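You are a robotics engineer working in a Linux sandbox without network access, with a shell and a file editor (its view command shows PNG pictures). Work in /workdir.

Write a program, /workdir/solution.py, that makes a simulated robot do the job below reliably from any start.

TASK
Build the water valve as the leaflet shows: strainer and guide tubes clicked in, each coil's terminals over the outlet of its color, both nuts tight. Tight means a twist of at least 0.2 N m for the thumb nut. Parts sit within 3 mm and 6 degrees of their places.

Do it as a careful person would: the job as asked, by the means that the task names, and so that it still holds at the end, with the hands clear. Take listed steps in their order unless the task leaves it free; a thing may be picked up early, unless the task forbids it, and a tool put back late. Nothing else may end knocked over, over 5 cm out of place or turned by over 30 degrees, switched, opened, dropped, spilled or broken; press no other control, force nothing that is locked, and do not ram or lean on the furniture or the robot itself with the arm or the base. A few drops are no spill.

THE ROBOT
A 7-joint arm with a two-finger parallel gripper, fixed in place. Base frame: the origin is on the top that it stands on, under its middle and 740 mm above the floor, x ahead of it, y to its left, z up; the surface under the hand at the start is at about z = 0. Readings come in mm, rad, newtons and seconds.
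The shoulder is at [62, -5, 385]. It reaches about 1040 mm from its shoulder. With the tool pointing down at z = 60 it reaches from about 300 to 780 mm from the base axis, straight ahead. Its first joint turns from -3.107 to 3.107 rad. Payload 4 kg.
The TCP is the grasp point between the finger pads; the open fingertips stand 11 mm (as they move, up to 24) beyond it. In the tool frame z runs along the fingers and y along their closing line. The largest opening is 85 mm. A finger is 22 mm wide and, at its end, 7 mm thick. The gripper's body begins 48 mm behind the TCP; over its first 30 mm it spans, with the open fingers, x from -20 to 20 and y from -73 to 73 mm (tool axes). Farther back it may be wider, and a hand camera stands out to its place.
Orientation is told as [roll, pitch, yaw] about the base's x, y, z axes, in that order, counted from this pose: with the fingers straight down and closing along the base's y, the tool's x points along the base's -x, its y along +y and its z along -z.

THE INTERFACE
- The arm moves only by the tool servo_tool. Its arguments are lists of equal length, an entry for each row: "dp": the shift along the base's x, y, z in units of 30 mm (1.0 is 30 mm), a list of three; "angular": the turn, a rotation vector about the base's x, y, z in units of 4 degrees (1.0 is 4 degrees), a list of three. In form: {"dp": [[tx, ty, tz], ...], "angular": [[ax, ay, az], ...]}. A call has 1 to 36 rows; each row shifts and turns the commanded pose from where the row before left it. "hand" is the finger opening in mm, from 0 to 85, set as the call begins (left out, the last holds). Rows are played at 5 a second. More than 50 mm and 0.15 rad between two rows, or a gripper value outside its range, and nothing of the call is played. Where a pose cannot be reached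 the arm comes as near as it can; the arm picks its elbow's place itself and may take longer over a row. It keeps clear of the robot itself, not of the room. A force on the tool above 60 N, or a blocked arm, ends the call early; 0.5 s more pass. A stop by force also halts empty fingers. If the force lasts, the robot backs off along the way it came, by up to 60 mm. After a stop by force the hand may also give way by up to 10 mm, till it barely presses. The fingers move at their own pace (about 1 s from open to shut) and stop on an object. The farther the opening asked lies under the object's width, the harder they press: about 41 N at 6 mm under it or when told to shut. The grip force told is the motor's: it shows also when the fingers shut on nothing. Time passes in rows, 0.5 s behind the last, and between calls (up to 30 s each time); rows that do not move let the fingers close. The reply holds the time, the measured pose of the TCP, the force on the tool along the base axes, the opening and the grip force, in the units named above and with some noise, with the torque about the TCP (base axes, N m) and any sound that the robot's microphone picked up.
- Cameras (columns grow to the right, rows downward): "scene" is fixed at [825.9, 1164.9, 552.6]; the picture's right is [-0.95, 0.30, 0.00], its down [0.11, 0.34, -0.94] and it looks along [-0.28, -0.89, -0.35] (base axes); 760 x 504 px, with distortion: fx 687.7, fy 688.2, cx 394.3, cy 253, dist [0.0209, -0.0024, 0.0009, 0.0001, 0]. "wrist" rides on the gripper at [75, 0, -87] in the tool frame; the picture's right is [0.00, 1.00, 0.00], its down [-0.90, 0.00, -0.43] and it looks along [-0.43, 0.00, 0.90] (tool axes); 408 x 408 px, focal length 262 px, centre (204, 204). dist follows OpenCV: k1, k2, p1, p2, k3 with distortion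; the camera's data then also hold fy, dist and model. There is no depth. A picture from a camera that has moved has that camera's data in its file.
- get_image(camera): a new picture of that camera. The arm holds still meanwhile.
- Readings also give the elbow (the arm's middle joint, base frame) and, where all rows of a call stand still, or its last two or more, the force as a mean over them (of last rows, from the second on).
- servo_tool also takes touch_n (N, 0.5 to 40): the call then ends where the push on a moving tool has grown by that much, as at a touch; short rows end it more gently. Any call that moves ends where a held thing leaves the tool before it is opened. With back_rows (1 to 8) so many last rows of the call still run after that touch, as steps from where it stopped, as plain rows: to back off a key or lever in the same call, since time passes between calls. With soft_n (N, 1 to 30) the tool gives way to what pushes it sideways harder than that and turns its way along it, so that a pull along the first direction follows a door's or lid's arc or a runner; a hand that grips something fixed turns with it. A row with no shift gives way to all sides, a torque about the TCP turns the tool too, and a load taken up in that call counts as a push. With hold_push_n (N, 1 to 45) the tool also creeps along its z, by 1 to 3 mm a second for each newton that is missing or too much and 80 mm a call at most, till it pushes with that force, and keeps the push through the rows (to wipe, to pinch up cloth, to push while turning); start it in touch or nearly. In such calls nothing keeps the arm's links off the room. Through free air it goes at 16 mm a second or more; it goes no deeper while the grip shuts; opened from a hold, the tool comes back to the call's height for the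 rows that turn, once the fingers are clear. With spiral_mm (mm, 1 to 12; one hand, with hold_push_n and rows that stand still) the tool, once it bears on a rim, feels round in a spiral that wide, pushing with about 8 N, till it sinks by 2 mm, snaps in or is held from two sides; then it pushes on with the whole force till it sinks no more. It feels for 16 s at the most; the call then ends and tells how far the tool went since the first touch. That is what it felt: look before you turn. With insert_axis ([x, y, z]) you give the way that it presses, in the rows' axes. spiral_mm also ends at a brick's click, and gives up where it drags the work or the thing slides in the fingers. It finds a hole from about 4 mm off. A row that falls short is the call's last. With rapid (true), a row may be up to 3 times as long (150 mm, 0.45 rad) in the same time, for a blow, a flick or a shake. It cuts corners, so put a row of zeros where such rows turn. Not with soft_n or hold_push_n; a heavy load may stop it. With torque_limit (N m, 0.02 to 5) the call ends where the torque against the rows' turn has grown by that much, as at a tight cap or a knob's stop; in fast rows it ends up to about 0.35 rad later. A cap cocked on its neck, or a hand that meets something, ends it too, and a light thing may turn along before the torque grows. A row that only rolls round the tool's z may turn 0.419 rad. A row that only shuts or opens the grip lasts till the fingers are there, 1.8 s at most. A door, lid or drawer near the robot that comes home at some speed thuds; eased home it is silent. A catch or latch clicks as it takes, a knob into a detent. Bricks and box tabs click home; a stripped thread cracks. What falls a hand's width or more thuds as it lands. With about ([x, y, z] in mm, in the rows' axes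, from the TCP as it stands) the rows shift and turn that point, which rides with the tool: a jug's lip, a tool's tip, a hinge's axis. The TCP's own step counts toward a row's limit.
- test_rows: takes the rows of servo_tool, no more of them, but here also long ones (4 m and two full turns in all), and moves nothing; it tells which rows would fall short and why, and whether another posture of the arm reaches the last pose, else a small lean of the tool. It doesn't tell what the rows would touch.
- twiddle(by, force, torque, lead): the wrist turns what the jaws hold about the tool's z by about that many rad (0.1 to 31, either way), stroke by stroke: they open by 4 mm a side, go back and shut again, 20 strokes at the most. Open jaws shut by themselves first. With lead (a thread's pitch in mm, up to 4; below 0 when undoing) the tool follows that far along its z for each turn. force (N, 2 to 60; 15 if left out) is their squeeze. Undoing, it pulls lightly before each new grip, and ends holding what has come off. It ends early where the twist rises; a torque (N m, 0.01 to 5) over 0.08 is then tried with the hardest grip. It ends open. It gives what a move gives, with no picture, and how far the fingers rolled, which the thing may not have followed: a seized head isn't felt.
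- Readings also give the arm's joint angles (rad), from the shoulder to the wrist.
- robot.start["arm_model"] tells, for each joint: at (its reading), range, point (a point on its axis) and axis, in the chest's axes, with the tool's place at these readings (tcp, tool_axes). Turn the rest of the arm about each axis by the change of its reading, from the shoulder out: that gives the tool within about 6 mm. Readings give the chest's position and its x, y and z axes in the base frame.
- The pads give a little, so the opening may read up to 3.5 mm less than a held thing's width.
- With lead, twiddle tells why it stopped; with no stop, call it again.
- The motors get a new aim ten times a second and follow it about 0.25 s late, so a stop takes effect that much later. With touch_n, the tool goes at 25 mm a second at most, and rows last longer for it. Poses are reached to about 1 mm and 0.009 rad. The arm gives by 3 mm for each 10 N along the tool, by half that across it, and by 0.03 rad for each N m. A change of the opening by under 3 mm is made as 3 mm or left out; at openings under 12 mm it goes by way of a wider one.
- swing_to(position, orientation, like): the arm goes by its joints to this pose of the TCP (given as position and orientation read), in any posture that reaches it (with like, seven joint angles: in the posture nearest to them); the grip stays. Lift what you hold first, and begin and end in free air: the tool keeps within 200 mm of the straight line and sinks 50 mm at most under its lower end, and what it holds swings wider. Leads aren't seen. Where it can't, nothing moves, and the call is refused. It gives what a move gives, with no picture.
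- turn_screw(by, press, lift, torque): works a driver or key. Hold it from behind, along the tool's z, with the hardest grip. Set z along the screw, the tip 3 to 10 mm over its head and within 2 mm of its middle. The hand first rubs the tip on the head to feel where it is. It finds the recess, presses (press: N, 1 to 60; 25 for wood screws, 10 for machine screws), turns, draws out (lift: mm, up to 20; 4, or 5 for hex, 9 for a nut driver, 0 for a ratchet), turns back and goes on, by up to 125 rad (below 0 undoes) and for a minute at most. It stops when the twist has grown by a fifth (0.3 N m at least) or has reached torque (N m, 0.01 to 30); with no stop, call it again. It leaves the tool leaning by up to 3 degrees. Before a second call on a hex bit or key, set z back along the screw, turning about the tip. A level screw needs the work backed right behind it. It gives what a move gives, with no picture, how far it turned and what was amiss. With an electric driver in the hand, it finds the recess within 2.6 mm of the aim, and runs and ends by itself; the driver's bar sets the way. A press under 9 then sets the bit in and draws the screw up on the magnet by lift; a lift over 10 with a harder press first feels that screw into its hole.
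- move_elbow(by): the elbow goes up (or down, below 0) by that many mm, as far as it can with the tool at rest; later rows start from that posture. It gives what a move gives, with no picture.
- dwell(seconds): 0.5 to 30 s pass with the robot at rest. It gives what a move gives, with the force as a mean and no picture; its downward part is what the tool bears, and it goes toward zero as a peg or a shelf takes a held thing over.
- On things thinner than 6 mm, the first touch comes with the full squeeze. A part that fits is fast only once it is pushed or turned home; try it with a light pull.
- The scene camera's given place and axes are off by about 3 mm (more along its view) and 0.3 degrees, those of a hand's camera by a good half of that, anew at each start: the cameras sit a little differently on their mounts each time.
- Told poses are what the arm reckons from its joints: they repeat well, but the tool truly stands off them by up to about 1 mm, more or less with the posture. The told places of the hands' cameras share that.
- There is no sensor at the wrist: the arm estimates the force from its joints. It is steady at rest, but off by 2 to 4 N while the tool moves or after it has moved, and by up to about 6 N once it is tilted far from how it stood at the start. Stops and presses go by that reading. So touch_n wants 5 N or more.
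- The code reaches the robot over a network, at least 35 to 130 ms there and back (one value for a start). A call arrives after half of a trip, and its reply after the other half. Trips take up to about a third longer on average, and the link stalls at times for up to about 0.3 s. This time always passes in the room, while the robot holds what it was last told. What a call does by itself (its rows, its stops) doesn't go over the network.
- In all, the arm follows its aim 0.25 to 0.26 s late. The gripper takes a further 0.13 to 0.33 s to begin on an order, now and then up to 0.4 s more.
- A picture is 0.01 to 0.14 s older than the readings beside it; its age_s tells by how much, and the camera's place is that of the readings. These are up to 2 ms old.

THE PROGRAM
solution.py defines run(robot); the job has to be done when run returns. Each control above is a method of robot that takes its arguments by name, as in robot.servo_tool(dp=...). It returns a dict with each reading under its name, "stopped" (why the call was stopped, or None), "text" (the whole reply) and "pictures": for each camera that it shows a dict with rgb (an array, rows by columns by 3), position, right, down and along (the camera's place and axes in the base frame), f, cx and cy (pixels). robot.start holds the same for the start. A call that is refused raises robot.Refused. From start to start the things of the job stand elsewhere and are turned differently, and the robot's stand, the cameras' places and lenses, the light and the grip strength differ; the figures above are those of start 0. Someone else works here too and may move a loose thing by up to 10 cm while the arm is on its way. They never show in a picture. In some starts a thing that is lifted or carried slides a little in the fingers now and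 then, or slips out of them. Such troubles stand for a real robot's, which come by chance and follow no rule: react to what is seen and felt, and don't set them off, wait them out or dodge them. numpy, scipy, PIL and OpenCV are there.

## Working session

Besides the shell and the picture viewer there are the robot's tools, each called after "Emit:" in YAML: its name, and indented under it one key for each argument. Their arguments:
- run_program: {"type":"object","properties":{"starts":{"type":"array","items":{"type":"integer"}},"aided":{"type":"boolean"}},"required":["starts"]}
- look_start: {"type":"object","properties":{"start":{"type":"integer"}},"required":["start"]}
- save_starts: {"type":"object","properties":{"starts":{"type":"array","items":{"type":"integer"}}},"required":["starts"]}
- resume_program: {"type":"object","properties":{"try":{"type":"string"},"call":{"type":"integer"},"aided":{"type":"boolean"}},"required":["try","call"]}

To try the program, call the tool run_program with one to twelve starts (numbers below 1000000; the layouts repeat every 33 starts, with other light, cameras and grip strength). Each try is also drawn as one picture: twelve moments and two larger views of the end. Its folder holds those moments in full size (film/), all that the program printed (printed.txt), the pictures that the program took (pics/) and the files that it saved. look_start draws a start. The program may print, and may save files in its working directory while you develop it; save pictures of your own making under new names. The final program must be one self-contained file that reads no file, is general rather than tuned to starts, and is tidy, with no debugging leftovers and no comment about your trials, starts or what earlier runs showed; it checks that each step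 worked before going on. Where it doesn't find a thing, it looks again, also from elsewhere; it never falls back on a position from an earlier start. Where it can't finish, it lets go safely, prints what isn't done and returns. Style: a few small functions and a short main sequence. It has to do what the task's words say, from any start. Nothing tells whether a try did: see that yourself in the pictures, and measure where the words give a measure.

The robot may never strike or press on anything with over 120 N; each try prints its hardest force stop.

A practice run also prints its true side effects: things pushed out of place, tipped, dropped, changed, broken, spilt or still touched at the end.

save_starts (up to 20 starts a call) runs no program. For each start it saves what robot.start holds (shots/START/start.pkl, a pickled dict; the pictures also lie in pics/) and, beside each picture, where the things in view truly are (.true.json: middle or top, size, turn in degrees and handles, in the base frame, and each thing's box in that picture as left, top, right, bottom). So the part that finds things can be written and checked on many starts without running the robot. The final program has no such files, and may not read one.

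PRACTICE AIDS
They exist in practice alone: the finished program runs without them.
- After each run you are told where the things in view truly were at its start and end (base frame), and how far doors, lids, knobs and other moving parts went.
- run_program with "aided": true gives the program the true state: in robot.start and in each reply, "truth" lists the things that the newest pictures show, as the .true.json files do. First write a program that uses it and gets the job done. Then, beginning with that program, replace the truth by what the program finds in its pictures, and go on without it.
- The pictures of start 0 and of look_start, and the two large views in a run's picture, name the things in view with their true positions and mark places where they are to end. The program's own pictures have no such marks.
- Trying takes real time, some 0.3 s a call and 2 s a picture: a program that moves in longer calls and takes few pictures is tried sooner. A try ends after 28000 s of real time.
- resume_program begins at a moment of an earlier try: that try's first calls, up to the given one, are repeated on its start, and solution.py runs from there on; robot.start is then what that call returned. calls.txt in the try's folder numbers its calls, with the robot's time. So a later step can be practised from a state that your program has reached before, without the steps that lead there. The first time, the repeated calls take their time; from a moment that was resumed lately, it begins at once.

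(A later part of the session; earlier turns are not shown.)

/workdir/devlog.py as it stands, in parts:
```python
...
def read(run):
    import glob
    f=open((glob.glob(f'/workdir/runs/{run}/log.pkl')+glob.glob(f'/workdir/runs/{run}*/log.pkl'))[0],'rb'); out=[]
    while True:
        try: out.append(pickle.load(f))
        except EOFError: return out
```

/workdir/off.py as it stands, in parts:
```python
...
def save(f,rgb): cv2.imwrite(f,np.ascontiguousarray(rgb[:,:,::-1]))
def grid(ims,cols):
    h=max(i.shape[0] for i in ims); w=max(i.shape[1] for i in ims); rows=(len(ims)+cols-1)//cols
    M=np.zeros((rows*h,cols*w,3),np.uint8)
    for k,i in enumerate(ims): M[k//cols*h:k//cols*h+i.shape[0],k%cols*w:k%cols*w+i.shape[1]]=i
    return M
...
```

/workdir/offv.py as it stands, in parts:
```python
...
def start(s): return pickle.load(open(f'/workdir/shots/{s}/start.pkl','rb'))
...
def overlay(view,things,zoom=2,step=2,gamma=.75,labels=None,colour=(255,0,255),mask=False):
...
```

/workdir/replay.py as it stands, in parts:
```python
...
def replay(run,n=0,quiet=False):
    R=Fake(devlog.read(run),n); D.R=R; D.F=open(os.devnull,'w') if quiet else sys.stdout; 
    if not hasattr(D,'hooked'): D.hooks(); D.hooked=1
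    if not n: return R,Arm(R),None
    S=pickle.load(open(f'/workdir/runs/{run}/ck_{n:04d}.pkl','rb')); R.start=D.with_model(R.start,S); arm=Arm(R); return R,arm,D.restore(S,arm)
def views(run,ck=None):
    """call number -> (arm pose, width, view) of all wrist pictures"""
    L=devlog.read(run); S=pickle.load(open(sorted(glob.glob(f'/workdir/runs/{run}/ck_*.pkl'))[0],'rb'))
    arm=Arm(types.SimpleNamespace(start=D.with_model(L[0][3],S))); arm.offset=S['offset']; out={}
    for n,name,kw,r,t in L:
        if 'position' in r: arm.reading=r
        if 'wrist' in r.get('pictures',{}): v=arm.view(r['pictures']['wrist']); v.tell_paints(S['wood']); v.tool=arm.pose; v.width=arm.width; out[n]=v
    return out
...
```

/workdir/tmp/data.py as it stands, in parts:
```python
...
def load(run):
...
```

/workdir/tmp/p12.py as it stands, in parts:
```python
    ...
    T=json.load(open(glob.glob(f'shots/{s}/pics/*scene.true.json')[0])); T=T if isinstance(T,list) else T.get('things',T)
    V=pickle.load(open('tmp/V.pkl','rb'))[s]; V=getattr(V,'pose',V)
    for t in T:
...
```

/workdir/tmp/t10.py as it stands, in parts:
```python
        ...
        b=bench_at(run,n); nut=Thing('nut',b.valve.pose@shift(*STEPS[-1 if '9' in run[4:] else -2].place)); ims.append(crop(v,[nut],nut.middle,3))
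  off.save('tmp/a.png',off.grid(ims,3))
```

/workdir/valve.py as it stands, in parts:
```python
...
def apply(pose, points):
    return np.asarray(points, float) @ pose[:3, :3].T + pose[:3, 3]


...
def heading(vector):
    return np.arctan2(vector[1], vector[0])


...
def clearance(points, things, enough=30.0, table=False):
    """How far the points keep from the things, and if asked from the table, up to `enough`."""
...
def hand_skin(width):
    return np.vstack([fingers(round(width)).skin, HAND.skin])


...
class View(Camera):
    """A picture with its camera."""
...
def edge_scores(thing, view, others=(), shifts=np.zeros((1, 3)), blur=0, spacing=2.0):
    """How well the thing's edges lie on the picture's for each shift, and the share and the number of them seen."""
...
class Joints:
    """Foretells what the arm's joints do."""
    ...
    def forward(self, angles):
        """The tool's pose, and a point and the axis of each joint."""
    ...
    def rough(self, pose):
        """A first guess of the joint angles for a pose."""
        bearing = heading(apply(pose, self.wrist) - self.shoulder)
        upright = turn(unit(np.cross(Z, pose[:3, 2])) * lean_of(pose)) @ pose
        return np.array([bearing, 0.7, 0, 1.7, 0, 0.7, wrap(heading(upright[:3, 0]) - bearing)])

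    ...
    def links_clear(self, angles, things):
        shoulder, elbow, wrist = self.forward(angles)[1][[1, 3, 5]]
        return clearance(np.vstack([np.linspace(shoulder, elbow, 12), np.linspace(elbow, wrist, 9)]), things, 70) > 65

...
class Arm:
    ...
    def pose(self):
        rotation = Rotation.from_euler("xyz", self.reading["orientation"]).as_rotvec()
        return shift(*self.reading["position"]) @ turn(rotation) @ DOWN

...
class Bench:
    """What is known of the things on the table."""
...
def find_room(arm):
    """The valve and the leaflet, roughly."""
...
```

Emit:
run_program:
  starts: [42,59,45,62,35,57,63,40,48,54,34,61]
  aided: true

```text
start 42: the program ran to its end; ended at 514 s after 248 calls; force stops 0; side effects: none; picture: runs/018_start42/film.png
truly, at the start (base frame, mm): diaphragm middle [809.0, 127.0, 8.0], turned 152.0 degrees; valve plunger middle [382.0, 176.0, 17.0], turned -54.0 degrees; blue coil middle [329.0, -130.0, 14.0], turned 128.0 degrees; diaphragm middle [553.0, 353.0, 8.0], turned 93.0 degrees; valve plunger middle [290.0, -24.0, 20.0], turned -113.0 degrees; green coil middle [267.0, -185.0, 14.0], turned -3.0 degrees; diaphragm middle [336.0, 356.0, 8.0], turned 14.0 degrees; valve plunger middle [683.0, 77.0, 17.0], turned 178.0 degrees; brown coil middle [216.0, 140.0, 14.0], turned -118.0 degrees; coil yoke middle [55.0, -254.0, 7.0], turned 177.0 degrees; guide tube middle [640.0, 328.0, 12.0], turned 30.0 degrees; guide tube middle [449.0, 224.0, 12.0], turned -71.0 degrees; guide tube middle [658.0, 196.0, 12.0], turned 179.0 degrees; thumb nut middle [430.0, -64.0, 9.0], turned 57.0 degrees; thumb nut middle [150.0, -99.0, 9.0], turned -152.0 degrees; inlet strainer middle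 [505.0, 323.0, 14.0], turned 124.0 degrees
truly, at the end (base frame, mm): diaphragm middle [809.0, 127.0, 8.0], turned 152.0 degrees; valve plunger middle [382.0, 176.0, 17.0], turned -54.0 degrees; blue coil middle [329.0, -130.0, 14.0], turned 128.0 degrees; diaphragm middle [314.0, 39.0, 38.0], turned 46.0 degrees; valve plunger middle [290.0, -24.0, 20.0], turned -113.0 degrees; green coil middle [267.0, -185.0, 14.0], turned -3.0 degrees; diaphragm middle [348.0, 71.0, 38.0], turned -31.0 degrees; valve plunger middle [683.0, 77.0, 17.0], turned 178.0 degrees; brown coil middle [216.0, 140.0, 14.0], turned -118.0 degrees; coil yoke middle [55.0, -254.0, 7.0], turned 177.0 degrees; guide tube middle [640.0, 328.0, 12.0], turned 30.0 degrees; guide tube middle [449.0, 224.0, 12.0], turned -71.0 degrees; guide tube middle [658.0, 196.0, 12.0], turned 179.0 degrees; thumb nut middle [430.0, -64.0, 9.0], turned 57.0 degrees; thumb nut middle [150.0, -99.0, 9.0], turned -152.0 degrees; inlet strainer middle [351.0, 2.0, 37.0], turned 96.0 degrees
Hopeless('no diaphragm was found')
left 13

start 59: the program ran to its end; ended at 1107 s after 470 calls; force stops 0; side effects: none; picture: runs/018_start59/film.png
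truly, at the start (base frame, mm): diaphragm middle [482.0, 61.0, 8.0], turned 60.0 degrees; valve plunger middle [622.0, 114.0, 17.0], turned 106.0 degrees; blue coil middle [308.0, 247.0, 14.0], turned -35.0 degrees; diaphragm middle [289.0, 351.0, 8.0], turned 44.0 degrees; valve plunger middle [413.0, 67.0, 20.0], turned 128.0 degrees; green coil middle [256.0, -253.0, 14.0], turned -139.0 degrees; diaphragm middle [681.0, 179.0, 8.0], turned -169.0 degrees; valve plunger middle [479.0, 310.0, 17.0], turned -148.0 degrees; brown coil middle [222.0, -42.0, 14.0], turned 124.0 degrees; coil yoke middle [114.0, -267.0, 7.0], turned -59.0 degrees; guide tube middle [684.0, 375.0, 12.0], turned 79.0 degrees; guide tube middle [757.0, 40.0, 12.0], turned 92.0 degrees; guide tube middle [376.0, 215.0, 12.0], turned 67.0 degrees; thumb nut middle [310.0, -153.0, 9.0], turned -59.0 degrees; thumb nut middle [211.0, 79.0, 9.0], turned -166.0 degrees; inlet strainer middle [452.0, 171.0, 14.0], turned -13.0 degrees
truly, at the end (base frame, mm): blue coil middle [380.0, 109.0, 62.0], turned -136.0 degrees; green coil middle [348.0, 77.0, 62.0], turned -135.0 degrees; brown coil middle [316.0, 44.0, 62.0], turned -134.0 degrees; coil yoke middle [350.0, 75.0, 84.0], turned 45.0 degrees; guide tube middle [317.0, 42.0, 58.0], turned 15.0 degrees; guide tube middle [350.0, 74.0, 58.0], turned 60.0 degrees; guide tube middle [383.0, 107.0, 58.0], turned 34.0 degrees; thumb nut middle [291.0, 15.0, 88.0], turned -66.0 degrees; thumb nut middle [409.0, 134.0, 88.0], turned -171.0 degrees; leaflet middle [512.0, -159.0, 133.0], turned -135.0 degrees; plunger holder middle [569.0, 237.0, 8.0], turned -135.0 degrees
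left 0

start 45: the program ran to its end; ended at 7 s after 1 calls; force stops 0; side effects: none; picture: runs/018_start45/film.png
truly, at the start (base frame, mm): diaphragm middle [190.0, 264.0, 8.0], turned 142.0 degrees; valve plunger middle [151.0, 613.0, 17.0], turned 179.0 degrees; blue coil middle [348.0, 0.0, 14.0], turned 162.0 degrees; diaphragm middle [275.0, 414.0, 8.0], turned -90.0 degrees; valve plunger middle [282.0, 326.0, 20.0], turned 57.0 degrees; green coil middle [385.0, 77.0, 14.0], turned -18.0 degrees; diaphragm middle [218.0, 674.0, 8.0], turned 168.0 degrees; valve plunger middle [498.0, 572.0, 17.0], turned -136.0 degrees; brown coil middle [172.0, 103.0, 14.0], turned -69.0 degrees; coil yoke middle [507.0, -41.0, 7.0], turned -36.0 degrees; guide tube middle [253.0, 590.0, 12.0], turned 142.0 degrees; guide tube middle [403.0, 245.0, 12.0], turned 40.0 degrees; guide tube middle [421.0, 665.0, 12.0], turned -126.0 degrees; thumb nut middle [277.0, 73.0, 9.0], turned -21.0 degrees; inlet strainer middle [385.0, 356.0, 14.0], turned 53.0 degrees; plunger holder middle [335.0, 520.0, 8.0], turned -90.0 degrees
truly, at the end (base frame, mm): diaphragm middle [190.0, 264.0, 8.0], turned 142.0 degrees; valve plunger middle [151.0, 613.0, 17.0], turned 179.0 degrees; blue coil middle [348.0, 0.0, 14.0], turned 162.0 degrees; diaphragm middle [275.0, 414.0, 8.0], turned -90.0 degrees; valve plunger middle [282.0, 326.0, 20.0], turned 57.0 degrees; green coil middle [385.0, 77.0, 14.0], turned -18.0 degrees; diaphragm middle [218.0, 674.0, 8.0], turned 168.0 degrees; valve plunger middle [498.0, 572.0, 17.0], turned -136.0 degrees; brown coil middle [172.0, 103.0, 14.0], turned -69.0 degrees; coil yoke middle [507.0, -41.0, 7.0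], turned -36.0 degrees; guide tube middle [253.0, 590.0, 12.0], turned 142.0 degrees; guide tube middle [403.0, 245.0, 12.0], turned 40.0 degrees; guide tube middle [421.0, 665.0, 12.0], turned -126.0 degrees; thumb nut middle [277.0, 73.0, 9.0], turned -21.0 degrees; inlet strainer middle [385.0, 356.0, 14.0], turned 53.0 degrees; plunger holder middle [335.0, 520.0, 8.0], turned -90.0 degrees
Hopeless("the hand's camera does not show the valve")
AttributeError("'NoneType' object has no attribute 'built'")

start 62: the program ran to its end; ended at 1184 s after 449 calls; force stops 0; side effects: none; picture: runs/018_start62/film.png
truly, at the start (base frame, mm): diaphragm middle [485.0, -117.0, 8.0], turned -160.0 degrees; valve plunger middle [512.0, 60.0, 20.0], turned -45.0 degrees; blue coil middle [403.0, -119.0, 14.0], turned -17.0 degrees; diaphragm middle [513.0, 235.0, 8.0], turned -2.0 degrees; valve plunger middle [782.0, 267.0, 17.0], turned -63.0 degrees; green coil middle [384.0, -285.0, 14.0], turned -30.0 degrees; diaphragm middle [775.0, 40.0, 8.0], turned -75.0 degrees; valve plunger middle [801.0, 306.0, 17.0], turned 77.0 degrees; brown coil middle [67.0, -189.0, 14.0], turned -155.0 degrees; coil yoke middle [300.0, -198.0, 7.0], turned 9.0 degrees; guide tube middle [380.0, 62.0, 12.0], turned -69.0 degrees; guide tube middle [568.0, -37.0, 12.0], turned 135.0 degrees; guide tube middle [404.0, 212.0, 12.0], turned -163.0 degrees; thumb nut middle [233.0, -337.0, 9.0], turned -124.0 degrees; thumb nut middle [347.0, -334.0, 9.0], turned -159.0 degrees; inlet strainer middle [571.0, 307.0, 14.0], turned 54.0 degrees
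truly, at the end (base frame, mm): blue coil middle [486.0, 74.0, 62.0], turned -135.0 degrees; green coil middle [454.0, 41.0, 62.0], turned -135.0 degrees; brown coil middle [421.0, 8.0, 62.0], turned -136.0 degrees; coil yoke middle [456.0, 38.0, 83.0], turned 45.0 degrees; guide tube middle [456.0, 39.0, 58.0], turned -136.0 degrees; guide tube middle [424.0, 6.0, 58.0], turned 107.0 degrees; guide tube middle [489.0, 71.0, 58.0], turned 136.0 degrees; thumb nut middle [397.0, -21.0, 88.0], turned -93.0 degrees; thumb nut middle [515.0, 98.0, 88.0], turned -58.0 degrees; inlet strainer middle [493.0, 2.0, 37.0], turned 28.0 degrees; leaflet middle [635.0, -183.0, 133.0], turned -133.0 degrees; plunger holder middle [675.0, 202.0, 8.0], turned -135.0 degrees
left 0

start 35: the program ran to its end; ended at 1082 s after 390 calls; force stops 0; side effects: none; picture: runs/018_start35/film.png
truly, at the start (base frame, mm): diaphragm middle [162.0, 618.0, 8.0], turned -167.0 degrees; valve plunger middle [260.0, 656.0, 17.0], turned -35.0 degrees; blue coil middle [498.0, -5.0, 14.0], turned 32.0 degrees; diaphragm middle [132.0, 363.0, 8.0], turned 64.0 degrees; valve plunger middle [352.0, 755.0, 17.0], turned -112.0 degrees; green coil middle [177.0, 107.0, 14.0], turned -106.0 degrees; diaphragm middle [375.0, 495.0, 8.0], turned 167.0 degrees; valve plunger middle [476.0, 575.0, 17.0], turned 148.0 degrees; brown coil middle [403.0, 239.0, 14.0], turned 125.0 degrees; coil yoke middle [317.0, 36.0, 7.0], turned -88.0 degrees; guide tube middle [409.0, 400.0, 12.0], turned -30.0 degrees; guide tube middle [106.0, 543.0, 12.0], turned 36.0 degrees; guide tube middle [293.0, 815.0, 12.0], turned 124.0 degrees; thumb nut middle [368.0, 24.0, 9.0],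 turned -6.0 degrees; thumb nut middle [206.0, -49.0, 9.0], turned 79.0 degrees; inlet strainer middle [420.0, 479.0, 14.0], turned -171.0 degrees
truly, at the end (base frame, mm): blue coil middle [291.0, 396.0, 62.0], turned -90.0 degrees; green coil middle [291.0, 350.0, 62.0], turned -88.0 degrees; brown coil middle [291.0, 304.0, 62.0], turned -91.0 degrees; coil yoke middle [295.0, 349.0, 83.0], turned -90.0 degrees; guide tube middle [295.0, 396.0, 58.0], turned 178.0 degrees; guide tube middle [295.0, 350.0, 58.0], turned 30.0 degrees; guide tube middle [295.0, 304.0, 58.0], turned 149.0 degrees; thumb nut middle [295.0, 434.0, 88.0], turned 103.0 degrees; thumb nut middle [295.0, 266.0, 88.0], turned 127.0 degrees; inlet strainer middle [347.0, 350.0, 37.0], turned -168.0 degrees; leaflet middle [574.0, 319.0, 133.0], turned -94.0 degrees; plunger holder middle [335.0, 620.0, 8.0], turned -90.0 degrees
left 0

start 57: the program ran to its end; ended at 558 s after 317 calls; force stops 0; side effects: none; picture: runs/018_start57/film.png
truly, at the start (base frame, mm): diaphragm middle [347.0, -139.0, 8.0], turned 65.0 degrees; valve plunger middle [167.0, -65.0, 17.0], turned 83.0 degrees; blue coil middle [732.0, -142.0, 14.0], turned 2.0 degrees; diaphragm middle [296.0, 277.0, 8.0], turned 15.0 degrees; valve plunger middle [397.0, 199.0, 17.0], turned -86.0 degrees; green coil middle [622.0, -328.0, 14.0], turned 61.0 degrees; diaphragm middle [202.0, 287.0, 8.0], turned -148.0 degrees; valve plunger middle [364.0, -103.0, 17.0], turned 110.0 degrees; brown coil middle [644.0, -79.0, 14.0], turned -125.0 degrees; coil yoke middle [628.0, -203.0, 7.0], turned -38.0 degrees; guide tube middle [153.0, 249.0, 12.0], turned -108.0 degrees; guide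 tube middle [373.0, 271.0, 12.0], turned -19.0 degrees; guide tube middle [499.0, 79.0, 12.0], turned 162.0 degrees; thumb nut middle [729.0, -217.0, 9.0], turned 148.0 degrees; thumb nut middle [824.0, -161.0, 9.0], turned 60.0 degrees; inlet strainer middle [553.0, -6.0, 14.0], turned 7.0 degrees
truly, at the end (base frame, mm): valve plunger middle [489.0, -71.0, 54.0], turned 158.0 degrees; blue coil middle [732.0, -142.0, 14.0], turned 2.0 degrees; green coil middle [622.0, -328.0, 14.0], turned 61.0 degrees; diaphragm middle [489.0, -71.0, 38.0], turned 136.0 degrees; brown coil middle [644.0, -79.0, 14.0], turned -125.0 degrees; coil yoke middle [628.0, -203.0, 7.0], turned -38.0 degrees; guide tube middle [153.0, 249.0, 12.0], turned -108.0 degrees; guide tube middle [456.0, -39.0, 58.0], turned -30.0 degrees; guide tube middle [424.0, -6.0, 58.0], turned 107.0 degrees; thumb nut middle [729.0, -217.0, 9.0], turned 148.0 degrees; thumb nut middle [824.0, -161.0, 9.0], turned 60.0 degrees; inlet strainer middle [493.0, -2.0, 37.0], turned 9.0 degrees; plunger holder middle [293.0, 180.0, 8.0], turned -45.0 degrees; right parts holder middle [-127.0, 509.0, 8.0], turned -45.0 degrees; clear cover middle [19.0, 627.0, 37.0], turned -45.0 degrees
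Hopeless('the tube could not be fitted')
left 7

start 63: the program ran to its end; ended at 1323 s after 546 calls; force stops 0; side effects: none; picture: runs/018_start63/film.png
truly, at the start (base frame, mm): diaphragm middle [660.0, 249.0, 8.0], turned 25.0 degrees; valve plunger middle [589.0, 226.0, 20.0], turned -42.0 degrees; blue coil middle [406.0, -99.0, 14.0], turned 1.0 degrees; diaphragm middle [730.0, 432.0, 8.0], turned -164.0 degrees; valve plunger middle [640.0, 101.0, 17.0], turned 83.0 degrees; green coil middle [441.0, -19.0, 14.0], turned -159.0 degrees; diaphragm middle [389.0, 186.0, 8.0], turned -82.0 degrees; valve plunger middle [594.0, 358.0, 17.0], turned 14.0 degrees; brown coil middle [386.0, -239.0, 14.0], turned 136.0 degrees; coil yoke middle [338.0, 4.0, 7.0], turned -118.0 degrees; guide tube middle [456.0, 418.0, 12.0], turned 137.0 degrees; guide tube middle [791.0, 554.0, 12.0], turned 143.0 degrees; guide tube middle [575.0, 436.0, 12.0], turned 133.0 degrees; thumb nut middle [349.0, -145.0, 9.0], turned -12.0 degrees; thumb nut middle [602.0, 63.0, 9.0], turned 39.0 degrees; inlet strainer middle [730.0, 228.0, 14.0], turned -165.0 degrees
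truly, at the end (base frame, mm): blue coil middle [556.0, 216.0, 62.0], turned -132.0 degrees; green coil middle [525.0, 183.0, 62.0], turned -135.0 degrees; brown coil middle [492.0, 150.0, 62.0], turned -135.0 degrees; coil yoke middle [527.0, 181.0, 84.0], turned -135.0 degrees; guide tube middle [559.0, 213.0, 58.0], turned 123.0 degrees; guide tube middle [494.0, 148.0, 58.0], turned -162.0 degrees; guide tube middle [527.0, 181.0, 58.0], turned 120.0 degrees; thumb nut middle [467.0, 121.0, 88.0], turned 64.0 degrees; thumb nut middle [586.0, 240.0, 88.0], turned 55.0 degrees; inlet strainer middle [564.0, 144.0, 37.0], turned -162.0 degrees; leaflet middle [678.0, -75.0, 133.0], turned -134.0 degrees; plunger holder middle [746.0, 343.0, 8.0], turned -135.0 degrees
left 0

start 40: the program ran to its end; ended at 1176 s after 460 calls; force stops 0; side effects: none; picture: runs/018_start40/film.png
truly, at the start (base frame, mm): diaphragm middle [577.0, -57.0, 8.0], turned 65.0 degrees; valve plunger middle [551.0, 196.0, 17.0], turned 41.0 degrees; blue coil middle [286.0, 17.0, 14.0], turned -37.0 degrees; diaphragm middle [301.0, 82.0, 8.0], turned 173.0 degrees; valve plunger middle [520.0, -34.0, 17.0], turned 59.0 degrees; green coil middle [151.0, -422.0, 14.0], turned 92.0 degrees; diaphragm middle [471.0, -153.0, 8.0], turned 19.0 degrees; valve plunger middle [612.0, 63.0, 17.0], turned 144.0 degrees; brown coil middle [391.0, -201.0, 14.0], turned 141.0 degrees; coil yoke middle [179.0, -219.0, 7.0], turned 72.0 degrees; guide tube middle [672.0, 208.0, 12.0], turned -119.0 degrees; guide tube middle [674.0, 84.0, 12.0], turned -119.0 degrees; guide tube middle [743.0, 139.0, 12.0], turned 96.0 degrees; thumb nut middle [316.0, -240.0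, 9.0], turned -170.0 degrees; thumb nut middle [253.0, -302.0, 9.0], turned 106.0 degrees; inlet strainer middle [340.0, 32.0, 12.0], turned -137.0 degrees
truly, at the end (base frame, mm): blue coil middle [380.0, -32.0, 62.0], turned -135.0 degrees; green coil middle [348.0, -64.0, 62.0], turned -133.0 degrees; brown coil middle [315.0, -97.0, 62.0], turned -136.0 degrees; coil yoke middle [351.0, -67.0, 83.0], turned 44.0 degrees; guide tube middle [350.0, -67.0, 58.0], turned -59.0 degrees; guide tube middle [383.0, -35.0, 58.0], turned 104.0 degrees; guide tube middle [317.0, -100.0, 58.0], turned 14.0 degrees; thumb nut middle [409.0, -8.0, 88.0], turned -179.0 degrees; thumb nut middle [291.0, -127.0, 88.0], turned 148.0 degrees; inlet strainer middle [387.0, -104.0, 37.0], turned 103.0 degrees; leaflet middle [551.0, -279.0, 133.0], turned -137.0 degrees; plunger holder middle [569.0, 95.0, 8.0], turned -135.0 degrees
left 0

start 48: the program ran to its end; ended at 1023 s after 387 calls; force stops 0; side effects: none; picture: runs/018_start48/film.png
truly, at the start (base frame, mm): diaphragm middle [844.0, 171.0, 8.0], turned -30.0 degrees; valve plunger middle [505.0, 370.0, 17.0], turned 109.0 degrees; blue coil middle [354.0, -99.0, 14.0], turned 63.0 degrees; diaphragm middle [334.0, 139.0, 8.0], turned 133.0 degrees; valve plunger middle [703.0, 156.0, 5.0], turned -139.0 degrees; green coil middle [341.0, -232.0, 14.0], turned 56.0 degrees; diaphragm middle [575.0, 249.0, 8.0], turned -128.0 degrees; valve plunger middle [564.0, 342.0, 17.0], turned 161.0 degrees; brown coil middle [400.0, -150.0, 14.0], turned -178.0 degrees; coil yoke middle [243.0, -201.0, 7.0], turned -156.0 degrees; guide tube middle [599.0, 13.0, 12.0], turned 138.0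 degrees; guide tube middle [775.0, 312.0, 12.0], turned 72.0 degrees; guide tube middle [768.0, 20.0, 12.0], turned -136.0 degrees; thumb nut middle [533.0, -14.0, 9.0], turned -12.0 degrees; thumb nut middle [495.0, -87.0, 9.0], turned -54.0 degrees; inlet strainer middle [820.0, 35.0, 14.0], turned 135.0 degrees
truly, at the end (base frame, mm): blue coil middle [486.0, 74.0, 62.0], turned -134.0 degrees; green coil middle [454.0, 42.0, 62.0], turned -133.0 degrees; brown coil middle [422.0, 9.0, 62.0], turned -135.0 degrees; coil yoke middle [456.0, 40.0, 84.0], turned -135.0 degrees; guide tube middle [489.0, 72.0, 58.0], turned 106.0 degrees; guide tube middle [424.0, 7.0, 58.0], turned 90.0 degrees; guide tube middle [456.0, 39.0, 58.0], turned -31.0 degrees; thumb nut middle [515.0, 98.0, 88.0], turned -12.0 degrees; thumb nut middle [397.0, -20.0, 88.0], turned -49.0 degrees; inlet strainer middle [493.0, 2.0, 37.0], turned 138.0 degrees; leaflet middle [601.0, -188.0, 133.0], turned -137.0 degrees; plunger holder middle [670.0, 195.0, 8.0], turned -136.0 degrees
left 0

start 54: the program ran to its end; ended at 989 s after 383 calls; force stops 0; side effects: none; picture: runs/018_start54/film.png
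truly, at the start (base frame, mm): diaphragm middle [374.0, 78.0, 8.0], turned 144.0 degrees; valve plunger middle [588.0, 37.0, 17.0], turned -29.0 degrees; blue coil middle [319.0, -461.0, 14.0], turned 138.0 degrees; diaphragm middle [539.0, 222.0, 8.0], turned -112.0 degrees; valve plunger middle [188.0, 58.0, 17.0], turned -91.0 degrees; green coil middle [151.0, -363.0, 14.0], turned 112.0 degrees; diaphragm middle [580.0, 257.0, 8.0], turned -37.0 degrees; valve plunger middle [550.0, -45.0, 17.0], turned 110.0 degrees; brown coil middle [374.0, -198.0, 14.0], turned -57.0 degrees; coil yoke middle [86.0, -328.0, 7.0], turned -144.0 degrees; guide tube middle [206.0, 13.0, 12.0], turned -133.0 degrees; guide tube middle [369.0, 212.0, 12.0], turned -124.0 degrees; guide tube middle [488.0, -82.0, 12.0], turned 107.0 degrees; thumb nut middle [271.0, -348.0, 9.0], turned -16.0 degrees; thumb nut middle [244.0, -246.0, 9.0], turned -27.0 degrees; inlet strainer middle [432.0, 44.0, 12.0], turned 86.0 degrees
truly, at the end (base frame, mm): blue coil middle [345.0, -68.0, 62.0], turned -134.0 degrees; green coil middle [312.0, -100.0, 62.0], turned -136.0 degrees; brown coil middle [280.0, -132.0, 62.0], turned -135.0 degrees; coil yoke middle [315.0, -103.0, 83.0], turned -135.0 degrees; guide tube middle [347.0, -70.0, 58.0], turned 178.0 degrees; guide tube middle [282.0, -135.0, 58.0], turned 117.0 degrees; guide tube middle [315.0, -102.0, 58.0], turned 47.0 degrees; thumb nut middle [255.0, -162.0, 88.0], turned -33.0 degrees; thumb nut middle [374.0, -43.0, 88.0], turned 57.0 degrees; inlet strainer middle [351.0, -139.0, 37.0], turned -99.0 degrees; leaflet middle [519.0, -296.0, 133.0], turned -136.0 degrees; plunger holder middle [542.0, 78.0, 8.0],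 turned -137.0 degrees
left 0

start 34: the program ran to its end; ended at 1147 s after 452 calls; force stops 0; side effects: none; picture: runs/018_start34/film.png
truly, at the start (base frame, mm): diaphragm middle [348.0, 2.0, 8.0], turned 50.0 degrees; valve plunger middle [680.0, 40.0, 17.0], turned -8.0 degrees; blue coil middle [234.0, -311.0, 14.0], turned 161.0 degrees; diaphragm middle [405.0, 237.0, 8.0], turned 47.0 degrees; valve plunger middle [377.0, 49.0, 17.0], turned 45.0 degrees; green coil middle [155.0, -405.0, 14.0], turned -57.0 degrees; diaphragm middle [568.0, -72.0, 8.0], turned 43.0 degrees; valve plunger middle [368.0, 89.0, 17.0], turned -108.0 degrees; brown coil middle [184.0, -26.0, 14.0], turned -150.0 degrees; coil yoke middle [53.0, -312.0, 7.0], turned -119.0 degrees; guide tube middle [613.0, 125.0, 12.0], turned -76.0 degrees; guide tube middle [428.0, -140.0, 12.0], turned 68.0 degrees; guide tube middle [692.0, -118.0, 12.0], turned 164.0 degrees; thumb nut middle [382.0, -245.0, 9.0], turned -15.0 degrees; thumb nut middle [290.0, -288.0, 9.0], turned -110.0 degrees; inlet strainer middle [334.0, 197.0, 14.0], turned 135.0 degrees
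truly, at the end (base frame, mm): blue coil middle [310.0, -103.0, 62.0], turned -134.0 degrees; green coil middle [277.0, -135.0, 62.0], turned -134.0 degrees; brown coil middle [244.0, -168.0, 62.0], turned -134.0 degrees; coil yoke middle [279.0, -139.0, 83.0], turned -135.0 degrees; guide tube middle [247.0, -170.0, 58.0], turned 150.0 degrees; guide tube middle [312.0, -105.0, 58.0], turned 133.0 degrees; guide tube middle [279.0, -138.0, 58.0], turned 59.0 degrees; thumb nut middle [339.0, -78.0, 88.0], turned -24.0 degrees; thumb nut middle [220.0, -197.0, 88.0], turned 122.0 degrees; inlet strainer middle [316.0, -175.0, 37.0], turned -3.0 degrees; leaflet middle [474.0, -350.0, 133.0], turned -134.0 degrees; plunger holder middle [499.0, 25.0, 8.0], turned -135.0 degrees
left 0

start 61: the program ran to its end; ended at 39 s after 17 calls; force stops 0; side effects: none; picture: runs/018_start61/film.png
truly, at the start (base frame, mm): diaphragm middle [488.0, 65.0, 8.0], turned -69.0 degrees; valve plunger middle [450.0, 31.0, 17.0], turned 42.0 degrees; blue coil middle [442.0, -210.0, 14.0], turned 70.0 degrees; diaphragm middle [372.0, 14.0, 8.0], turned 96.0 degrees; valve plunger middle [585.0, -119.0, 20.0], turned -161.0 degrees; green coil middle [679.0, -179.0, 14.0], turned -126.0 degrees; diaphragm middle [412.0, 230.0, 8.0], turned -93.0 degrees; valve plunger middle [631.0, -61.0, 17.0], turned 26.0 degrees; brown coil middle [752.0, -127.0, 14.0], turned -115.0 degrees; coil yoke middle [688.0, -313.0, 7.0], turned -37.0 degrees; guide tube middle [462.0, 138.0, 12.0], turned 84.0 degrees; guide tube middle [160.0, -6.0, 12.0], turned -103.0 degrees; guide tube middle [587.0, 33.0, 12.0], turned -168.0 degrees; thumb nut middle [873.0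, -200.0, 9.0], turned 9.0 degrees; thumb nut middle [878.0, -387.0, 9.0], turned -17.0 degrees; inlet strainer middle [302.0, 295.0, 14.0], turned 160.0 degrees
truly, at the end (base frame, mm): diaphragm middle [488.0, 65.0, 8.0], turned -69.0 degrees; valve plunger middle [450.0, 31.0, 17.0], turned 42.0 degrees; blue coil middle [442.0, -210.0, 14.0], turned 70.0 degrees; diaphragm middle [372.0, 14.0, 8.0], turned 96.0 degrees; valve plunger middle [585.0, -119.0, 20.0], turned -161.0 degrees; green coil middle [679.0, -179.0, 14.0], turned -126.0 degrees; diaphragm middle [412.0, 230.0, 8.0], turned -93.0 degrees; valve plunger middle [631.0, -61.0, 17.0], turned 26.0 degrees; brown coil middle [752.0, -127.0, 14.0], turned -115.0 degrees; coil yoke middle [688.0, -313.0, 7.0], turned -37.0 degrees; guide tube middle [462.0, 138.0, 12.0], turned 84.0 degrees; guide tube middle [160.0, -6.0, 12.0], turned -103.0 degrees; guide tube middle [587.0, 33.0, 12.0], turned -168.0 degrees; thumb nut middle [873.0, -200.0, 9.0], turned 9.0 degrees; thumb nut middle [878.0, -387.0, 9.0], turned -17.0 degrees; inlet strainer middle [302.0, 295.0, 14.0], turned 160.0 degrees
Hopeless("the hand's camera does not show the valve")
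AttributeError("'NoneType' object has no attribute 'built'")
```

```bash
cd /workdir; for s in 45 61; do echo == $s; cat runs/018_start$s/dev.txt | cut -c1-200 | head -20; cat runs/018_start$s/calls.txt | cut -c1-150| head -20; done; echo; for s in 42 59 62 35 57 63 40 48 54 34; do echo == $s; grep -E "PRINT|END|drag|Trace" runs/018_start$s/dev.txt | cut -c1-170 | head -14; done
```

```text
== 45
[0 0s] END Hopeless("the hand's camera does not show the valve")
Traceback (most recent call last):
  File "solution.py", line 19, in run
    M.withdraw(arm,bench); print('left',len(open_steps(bench))); D.say('DONE')
                                            ~~~~~~~~~~^^^^^^^
  File "/workdir/valve.py", line 1723, in open_steps
    return [step for step in STEPS if step not in bench.built or step.kind == "nut" and step not in bench.tight]
                                                  ^^^^^^^^^^^
AttributeError: 'NoneType' object has no attribute 'built'
1 6.9 s servo_tool
== 61
[15 37s] END Hopeless("the hand's camera does not show the valve")
Traceback (most recent call last):
  File "solution.py", line 19, in run
    M.withdraw(arm,bench); print('left',len(open_steps(bench))); D.say('DONE')
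                                            ~~~~~~~~~~^^^^^^^
  File "/workdir/valve.py", line 1723, in open_steps
    return [step for step in STEPS if step not in bench.built or step.kind == "nut" and step not in bench.tight]
                                                  ^^^^^^^^^^^
AttributeError: 'NoneType' object has no attribute 'built'
1 8.4 s swing_to
2 9.2 s servo_tool
3 9.2 s get_image
4 16.1 s swing_to
5 16.8 s servo_tool
6 16.8 s get_image
7 23.6 s swing_to
8 24.4 s servo_tool
9 24.4 s get_image
10 28.4 s swing_to
11 29.1 s servo_tool
12 29.1 s get_image
13 36.0 s swing_to
14 36.8 s servo_tool
15 36.8 s get_image
16 37.9 s servo_tool
17 39.3 s servo_tool

== 42
[77 170s] PRINT the diaphragm slipped out of the fingers
[247 512s] END Hopeless('no diaphragm was found')
== 59
== 62
[163 326s] PRINT the plunger does not go home
[312 576s] PRINT the fingers did not close on the blue coil
[345 645s] PRINT the green coil slipped out of the fingers
== 35
[64 140s] PRINT the fingers did not close on the diaphragm
[167 308s] PRINT swing_to was refused: it found no way there; nothing moved
== 57
[219 404s] PRINT the fingers did not close on the tube
[227 417s] PRINT the fingers did not close on the tube
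[235 430s] PRINT the fingers did not close on the tube
[243 442s] PRINT the fingers did not close on the tube
[251 455s] PRINT the fingers did not close on the tube
[259 468s] PRINT the fingers did not close on the tube
[267 480s] PRINT the fingers did not close on the tube
[275 493s] PRINT the fingers did not close on the tube
[283 506s] PRINT the fingers did not close on the tube
[291 518s] PRINT the fingers did not close on the tube
[299 530s] PRINT the fingers did not close on the tube
[307 542s] PRINT the fingers did not close on the tube
[315 555s] PRINT the fingers did not close on the tube
[315 555s] END Hopeless('the tube could not be fitted')
== 63
[51 126s] PRINT the diaphragm slipped out of the fingers
[63 144s] PRINT the fingers did not close on the diaphragm
[75 162s] PRINT the fingers did not close on the diaphragm
[87 184s] PRINT the diaphragm slipped out of the fingers
[138 263s] drag plunger[591. 225.  20.] t0 valve frame [-77.  13.  20.] 12s (array([-28.,  28.,   0.]), 10)
[217 422s] PRINT the plunger slipped out of the fingers
[227 439s] PRINT the plunger is not where it was seen
[380 705s] PRINT the tube slipped out of the fingers
[390 721s] PRINT the tube slipped out of the fingers
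== 40
[96 211s] PRINT the diaphragm has slid too far in the fingers
[154 295s] PRINT the plunger does not go home
[183 337s] PRINT the plunger does not go home
[367 668s] PRINT the green coil slipped out of the fingers
== 48
[31 92s] drag strainer[818.  35.  14.] t0 valve frame [-254.  258.   14.] 11s None
[31 92s] PRINT there is no way to get at the strainer
[107 228s] PRINT the fingers did not close on the plunger
== 54
[46 110s] PRINT swing_to was refused: it found no way there; nothing moved
== 34
[111 203s] PRINT the plunger does not go home
[139 244s] PRINT the plunger does not go home
[171 290s] PRINT the plunger does not go home
```

```bash
cd /workdir && export PYTHONPATH=$PYTHONPATH:tmp && cat > tmp/t14.py <<'EOF'
from replay import *
ims=[]
for s in (45,61):
    R,arm,_=replay(f'018_start{s}',0,True)
    valve,leaflet=find_room(arm)
    print(s,valve.pose[:3,3],np.degrees(heading(valve.pose[:,0])),leaflet.pose[:3,3],np.degrees(heading(leaflet.pose[:,0])), pickle.load(open('tmp/V.pkl','rb'))[s%33][:3,3])
    v=View(R.start['pictures']['scene']); ims.append(overlay(v,[valve,leaflet],zoom=1.3,step=3))
    print(edge_scores(valve,v),edge_scores(leaflet,v))
off.save('tmp/a.png',off.grid(ims,1))
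EOF
python tmp/t14.py
```

```text
45 [306.21 244.04   0.  ] -90.01400704631509 [490.96 255.28   0.  ] -86.46038418298613 [299.94 245.34   0.  ]
(array([0.56]), np.float64(1.0), 793) (array([0.69]), np.float64(1.0), 380)
61 [501.81 -71.01   0.  ] -44.31453803229199 [657.47  74.66   0.  ] -44.664190439012685 [ 526.85 -114.02    0.  ]
(array([0.32]), np.float64(1.0), 619) (array([0.46]), np.float64(1.0), 334)
```

View /workdir/tmp/a.png

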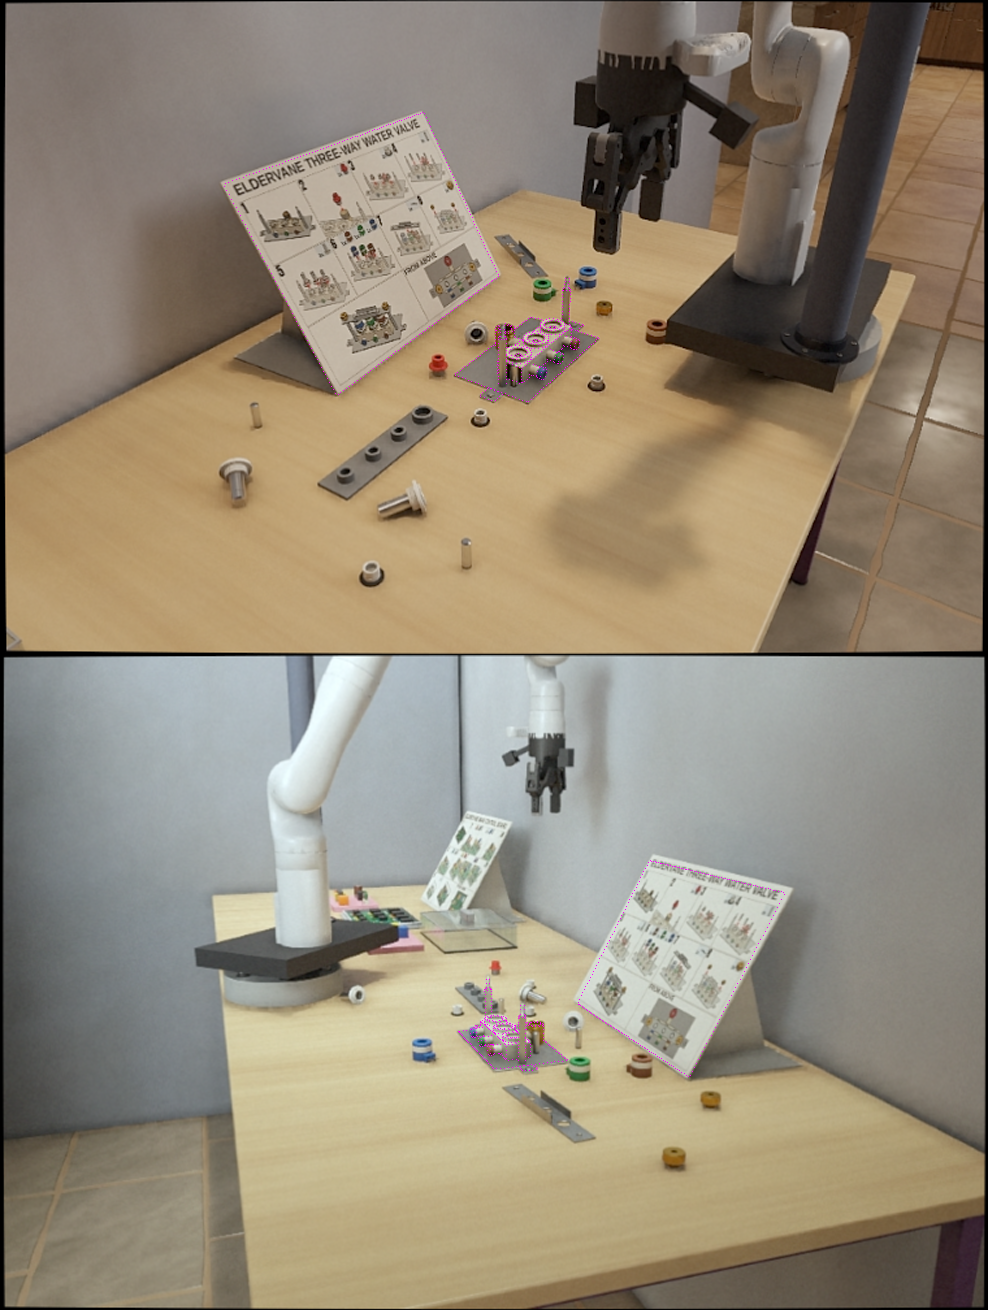

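```bash
cd /workdir && export PYTHONPATH=$PYTHONPATH:tmp && cat > tmp/t14.py <<'EOF'
from replay import *
R,arm,_=replay(f'018_start45',0,True)
valve,leaflet=find_room(arm); b=Bench(valve,leaflet)
print(arm.angles,arm.pose[:3,3],arm.joints.forward(arm.angles)[1][[1,3,5]],R.start['elbow'])
for t in b.things: print(t.kind,arm.joints.links_clear(arm.angles,[t]),clearance(apply(arm.pose,hand_skin(85)),[t]))
# all swings with their elbow distance to the mast
rows=[]
for run in sorted(glob.glob('runs/01[78]_start*')):
    L=devlog.read(run[5:]); J=Joints(L[0][3]); q=np.array(L[0][3]['joint angles'])
    for n,name,kw,r,t in L:
        if 'joint angles' in r:
            q1=np.array(r['joint angles'])
            if name=='swing_to':
                E=np.array([J.forward(x)[1][3] for x in np.linspace(q,q1,9)]); d=norm(E[:,:2]-(-105,130),axis=1); i=d.argmin()
                rows.append((d[i].round(),E[i].round(),run[5:],n,i))
            q=q1
rows.sort(key=lambda r:r[0])
for r in rows[:14]: print(*r)
EOF
python tmp/t14.py; grep -B6 -A6 "refused" runs/018_start35/dev.txt | cut -c1-200;  grep -B6 -A6 "refused" runs/018_start54/dev.txt | cut -c1-200
```

```text
[ 1.43  0.41 -0.11  1.65  0.05  1.08  1.58] [ 85.4 441.7 314.6] [[ 65.2   -0.81 384.8 ]
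 [ 88.8  163.88 771.34]
 [ 86.18 441.81 624.48]] [88.9, 163.9, 771.1]
valve True 30.0
leaflet True 30.0
prop True 30.0
wall True 30.0
stand True 30.0
mast False 30.0
178.0 [ 59.  60. 801.] 017_start9 31 0
184.0 [ 76. 160. 774.] 017_start12 1 0
188.0 [ 82. 153. 776.] 017_start12 22 8
192.0 [ 85. 159. 774.] 017_start12 25 0
197.0 [ 89.  97. 793.] 017_start9 35 8
198.0 [ 92. 104. 791.] 017_start26 29 8
198.0 [ 82.  64. 800.] 018_start42 22 0
198.0 [ 19. 285. 692.] 018_start54 217 8
199.0 [ 92. 105. 791.] 017_start9 38 0
199.0 [ 83.  63. 800.] 017_start9 52 0
199.0 [ 79.  55. 802.] 018_start42 19 8
200.0 [ 94. 114. 789.] 017_start26 32 0
200.0 [ 80.  54. 802.] 017_start9 49 8
201.0 [ 85.  64. 800.] 018_start42 42 0
[158 278s] relocate plunger[295. 304.  54.] t0 -> [0.2 0.4 0. ] [0. 0. 0.] t0 score 0.41 | true [-0. -1. -0.] t0
[158 278s] === STEP tube (-46.0, 0, 32.4)
[159 279s] plan tube[409. 401.  13.] t103 e0.60 tilt0 2s lean 33/70 w14/32 tcp[ 0. 19. 37.]
[163 299s] relocate tube[409. 401.  13.] t103 -> [ 1.7 -0.   0.2] [-1.  1. -0.] t101 score 0.70 | true [-1. -1. -1.] t103
[166 305s] took tube w 14.7 f 31.0 off [-0.5 -0.6 -0.1]
[166 305s] carry swings 1 top 200
[167 308s] PRINT swing_to was refused: it found no way there; nothing moved
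[167 308s] carry glide 46 rows top 201
[170 321s] sight tube moved [-0.  -0.1 -2. ] [-0.   0.1  0. ] w 14.7 score 0.54 | true [-1.  2. -0.] t1
[178 338s] relocate plunger[295. 396.  54.] t0 -> [-0.5  0.1  0. ] [0. 0. 0.] t0 score 0.40 | true [ 0. -0. -0.] t0
[178 338s] relocate plunger[295. 350.  54.] t0 -> [-0.2  0.8  0. ] [0. 0. 0.] t0 score 0.36 | true [ 0.  0. -0.] t0
[178 338s] relocate plunger[295. 304.  54.] t0 -> [-3.1 -3.3 -0.5] [-3.  2. -0.] t4 score 0.36 | true [3. 3. 1.] t0
[181 344s] relocate plunger[295. 304.  54.] t0 -> [-1.   0.6  0. ] [0. 0. 0.] t0 score 0.47 | true [ 1. -1. -0.] t0
[37 90s] found ['holder[542.  75.   8.] t0 e0.60', 'yoke[  85. -331.    7.] t0 e0.54', 'brown coil[ 376. -198.   14.] t0 e0.60', 'green coil[ 147. -367.   14.] t0 e0.60', 'tube[487. -85.  13.] t103 e0
[37 90s] === STEP strainer (0.0, 52.0, 20.5)
[38 92s] plan strainer[431.  44.  13.] t110 e0.31 tilt0 1s lean 52/60 w26/44 tcp[-5. 20. 22.]
[42 104s] relocate strainer[431.  44.  13.] t110 -> [-0.   0.7 -0. ] [-2. -0. -0.] t111 score 0.70 | true [ 1. -0. -1.] t110
[45 109s] took strainer w 24.9 f 23.8 off [ 0.4  0.2 -0.5]
[45 109s] carry swings 1 top 110
[46 110s] PRINT swing_to was refused: it found no way there; nothing moved
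[46 110s] carry glide 59 rows top 144
[49 125s] sight strainer moved [-0.   0.2 -0. ] [0.  0.3 0. ] w 24.9 score 0.73 | true [ 1.  1. -1.] t1
[50 126s]     servo_tool {'touch_n': 6} -> stopped in row 1: the force on the tool changed by as much as was asked
[52 128s] plan strainer[ 314. -274.   14.] t0 e0.30 fit 1s lean 0/0 w16/34 tcp[ 0.  0. 43.]
[57 136s] relocate strainer[ 314. -274.   14.] t0 -> [ 0.5 -0.3 -0. ] [0. 0. 0.] t0 score 0.77 | true [0. 1. 0.] t0
[60 141s] took strainer w 16.0 f 25.6 off [0.  0.1 0.6]
```

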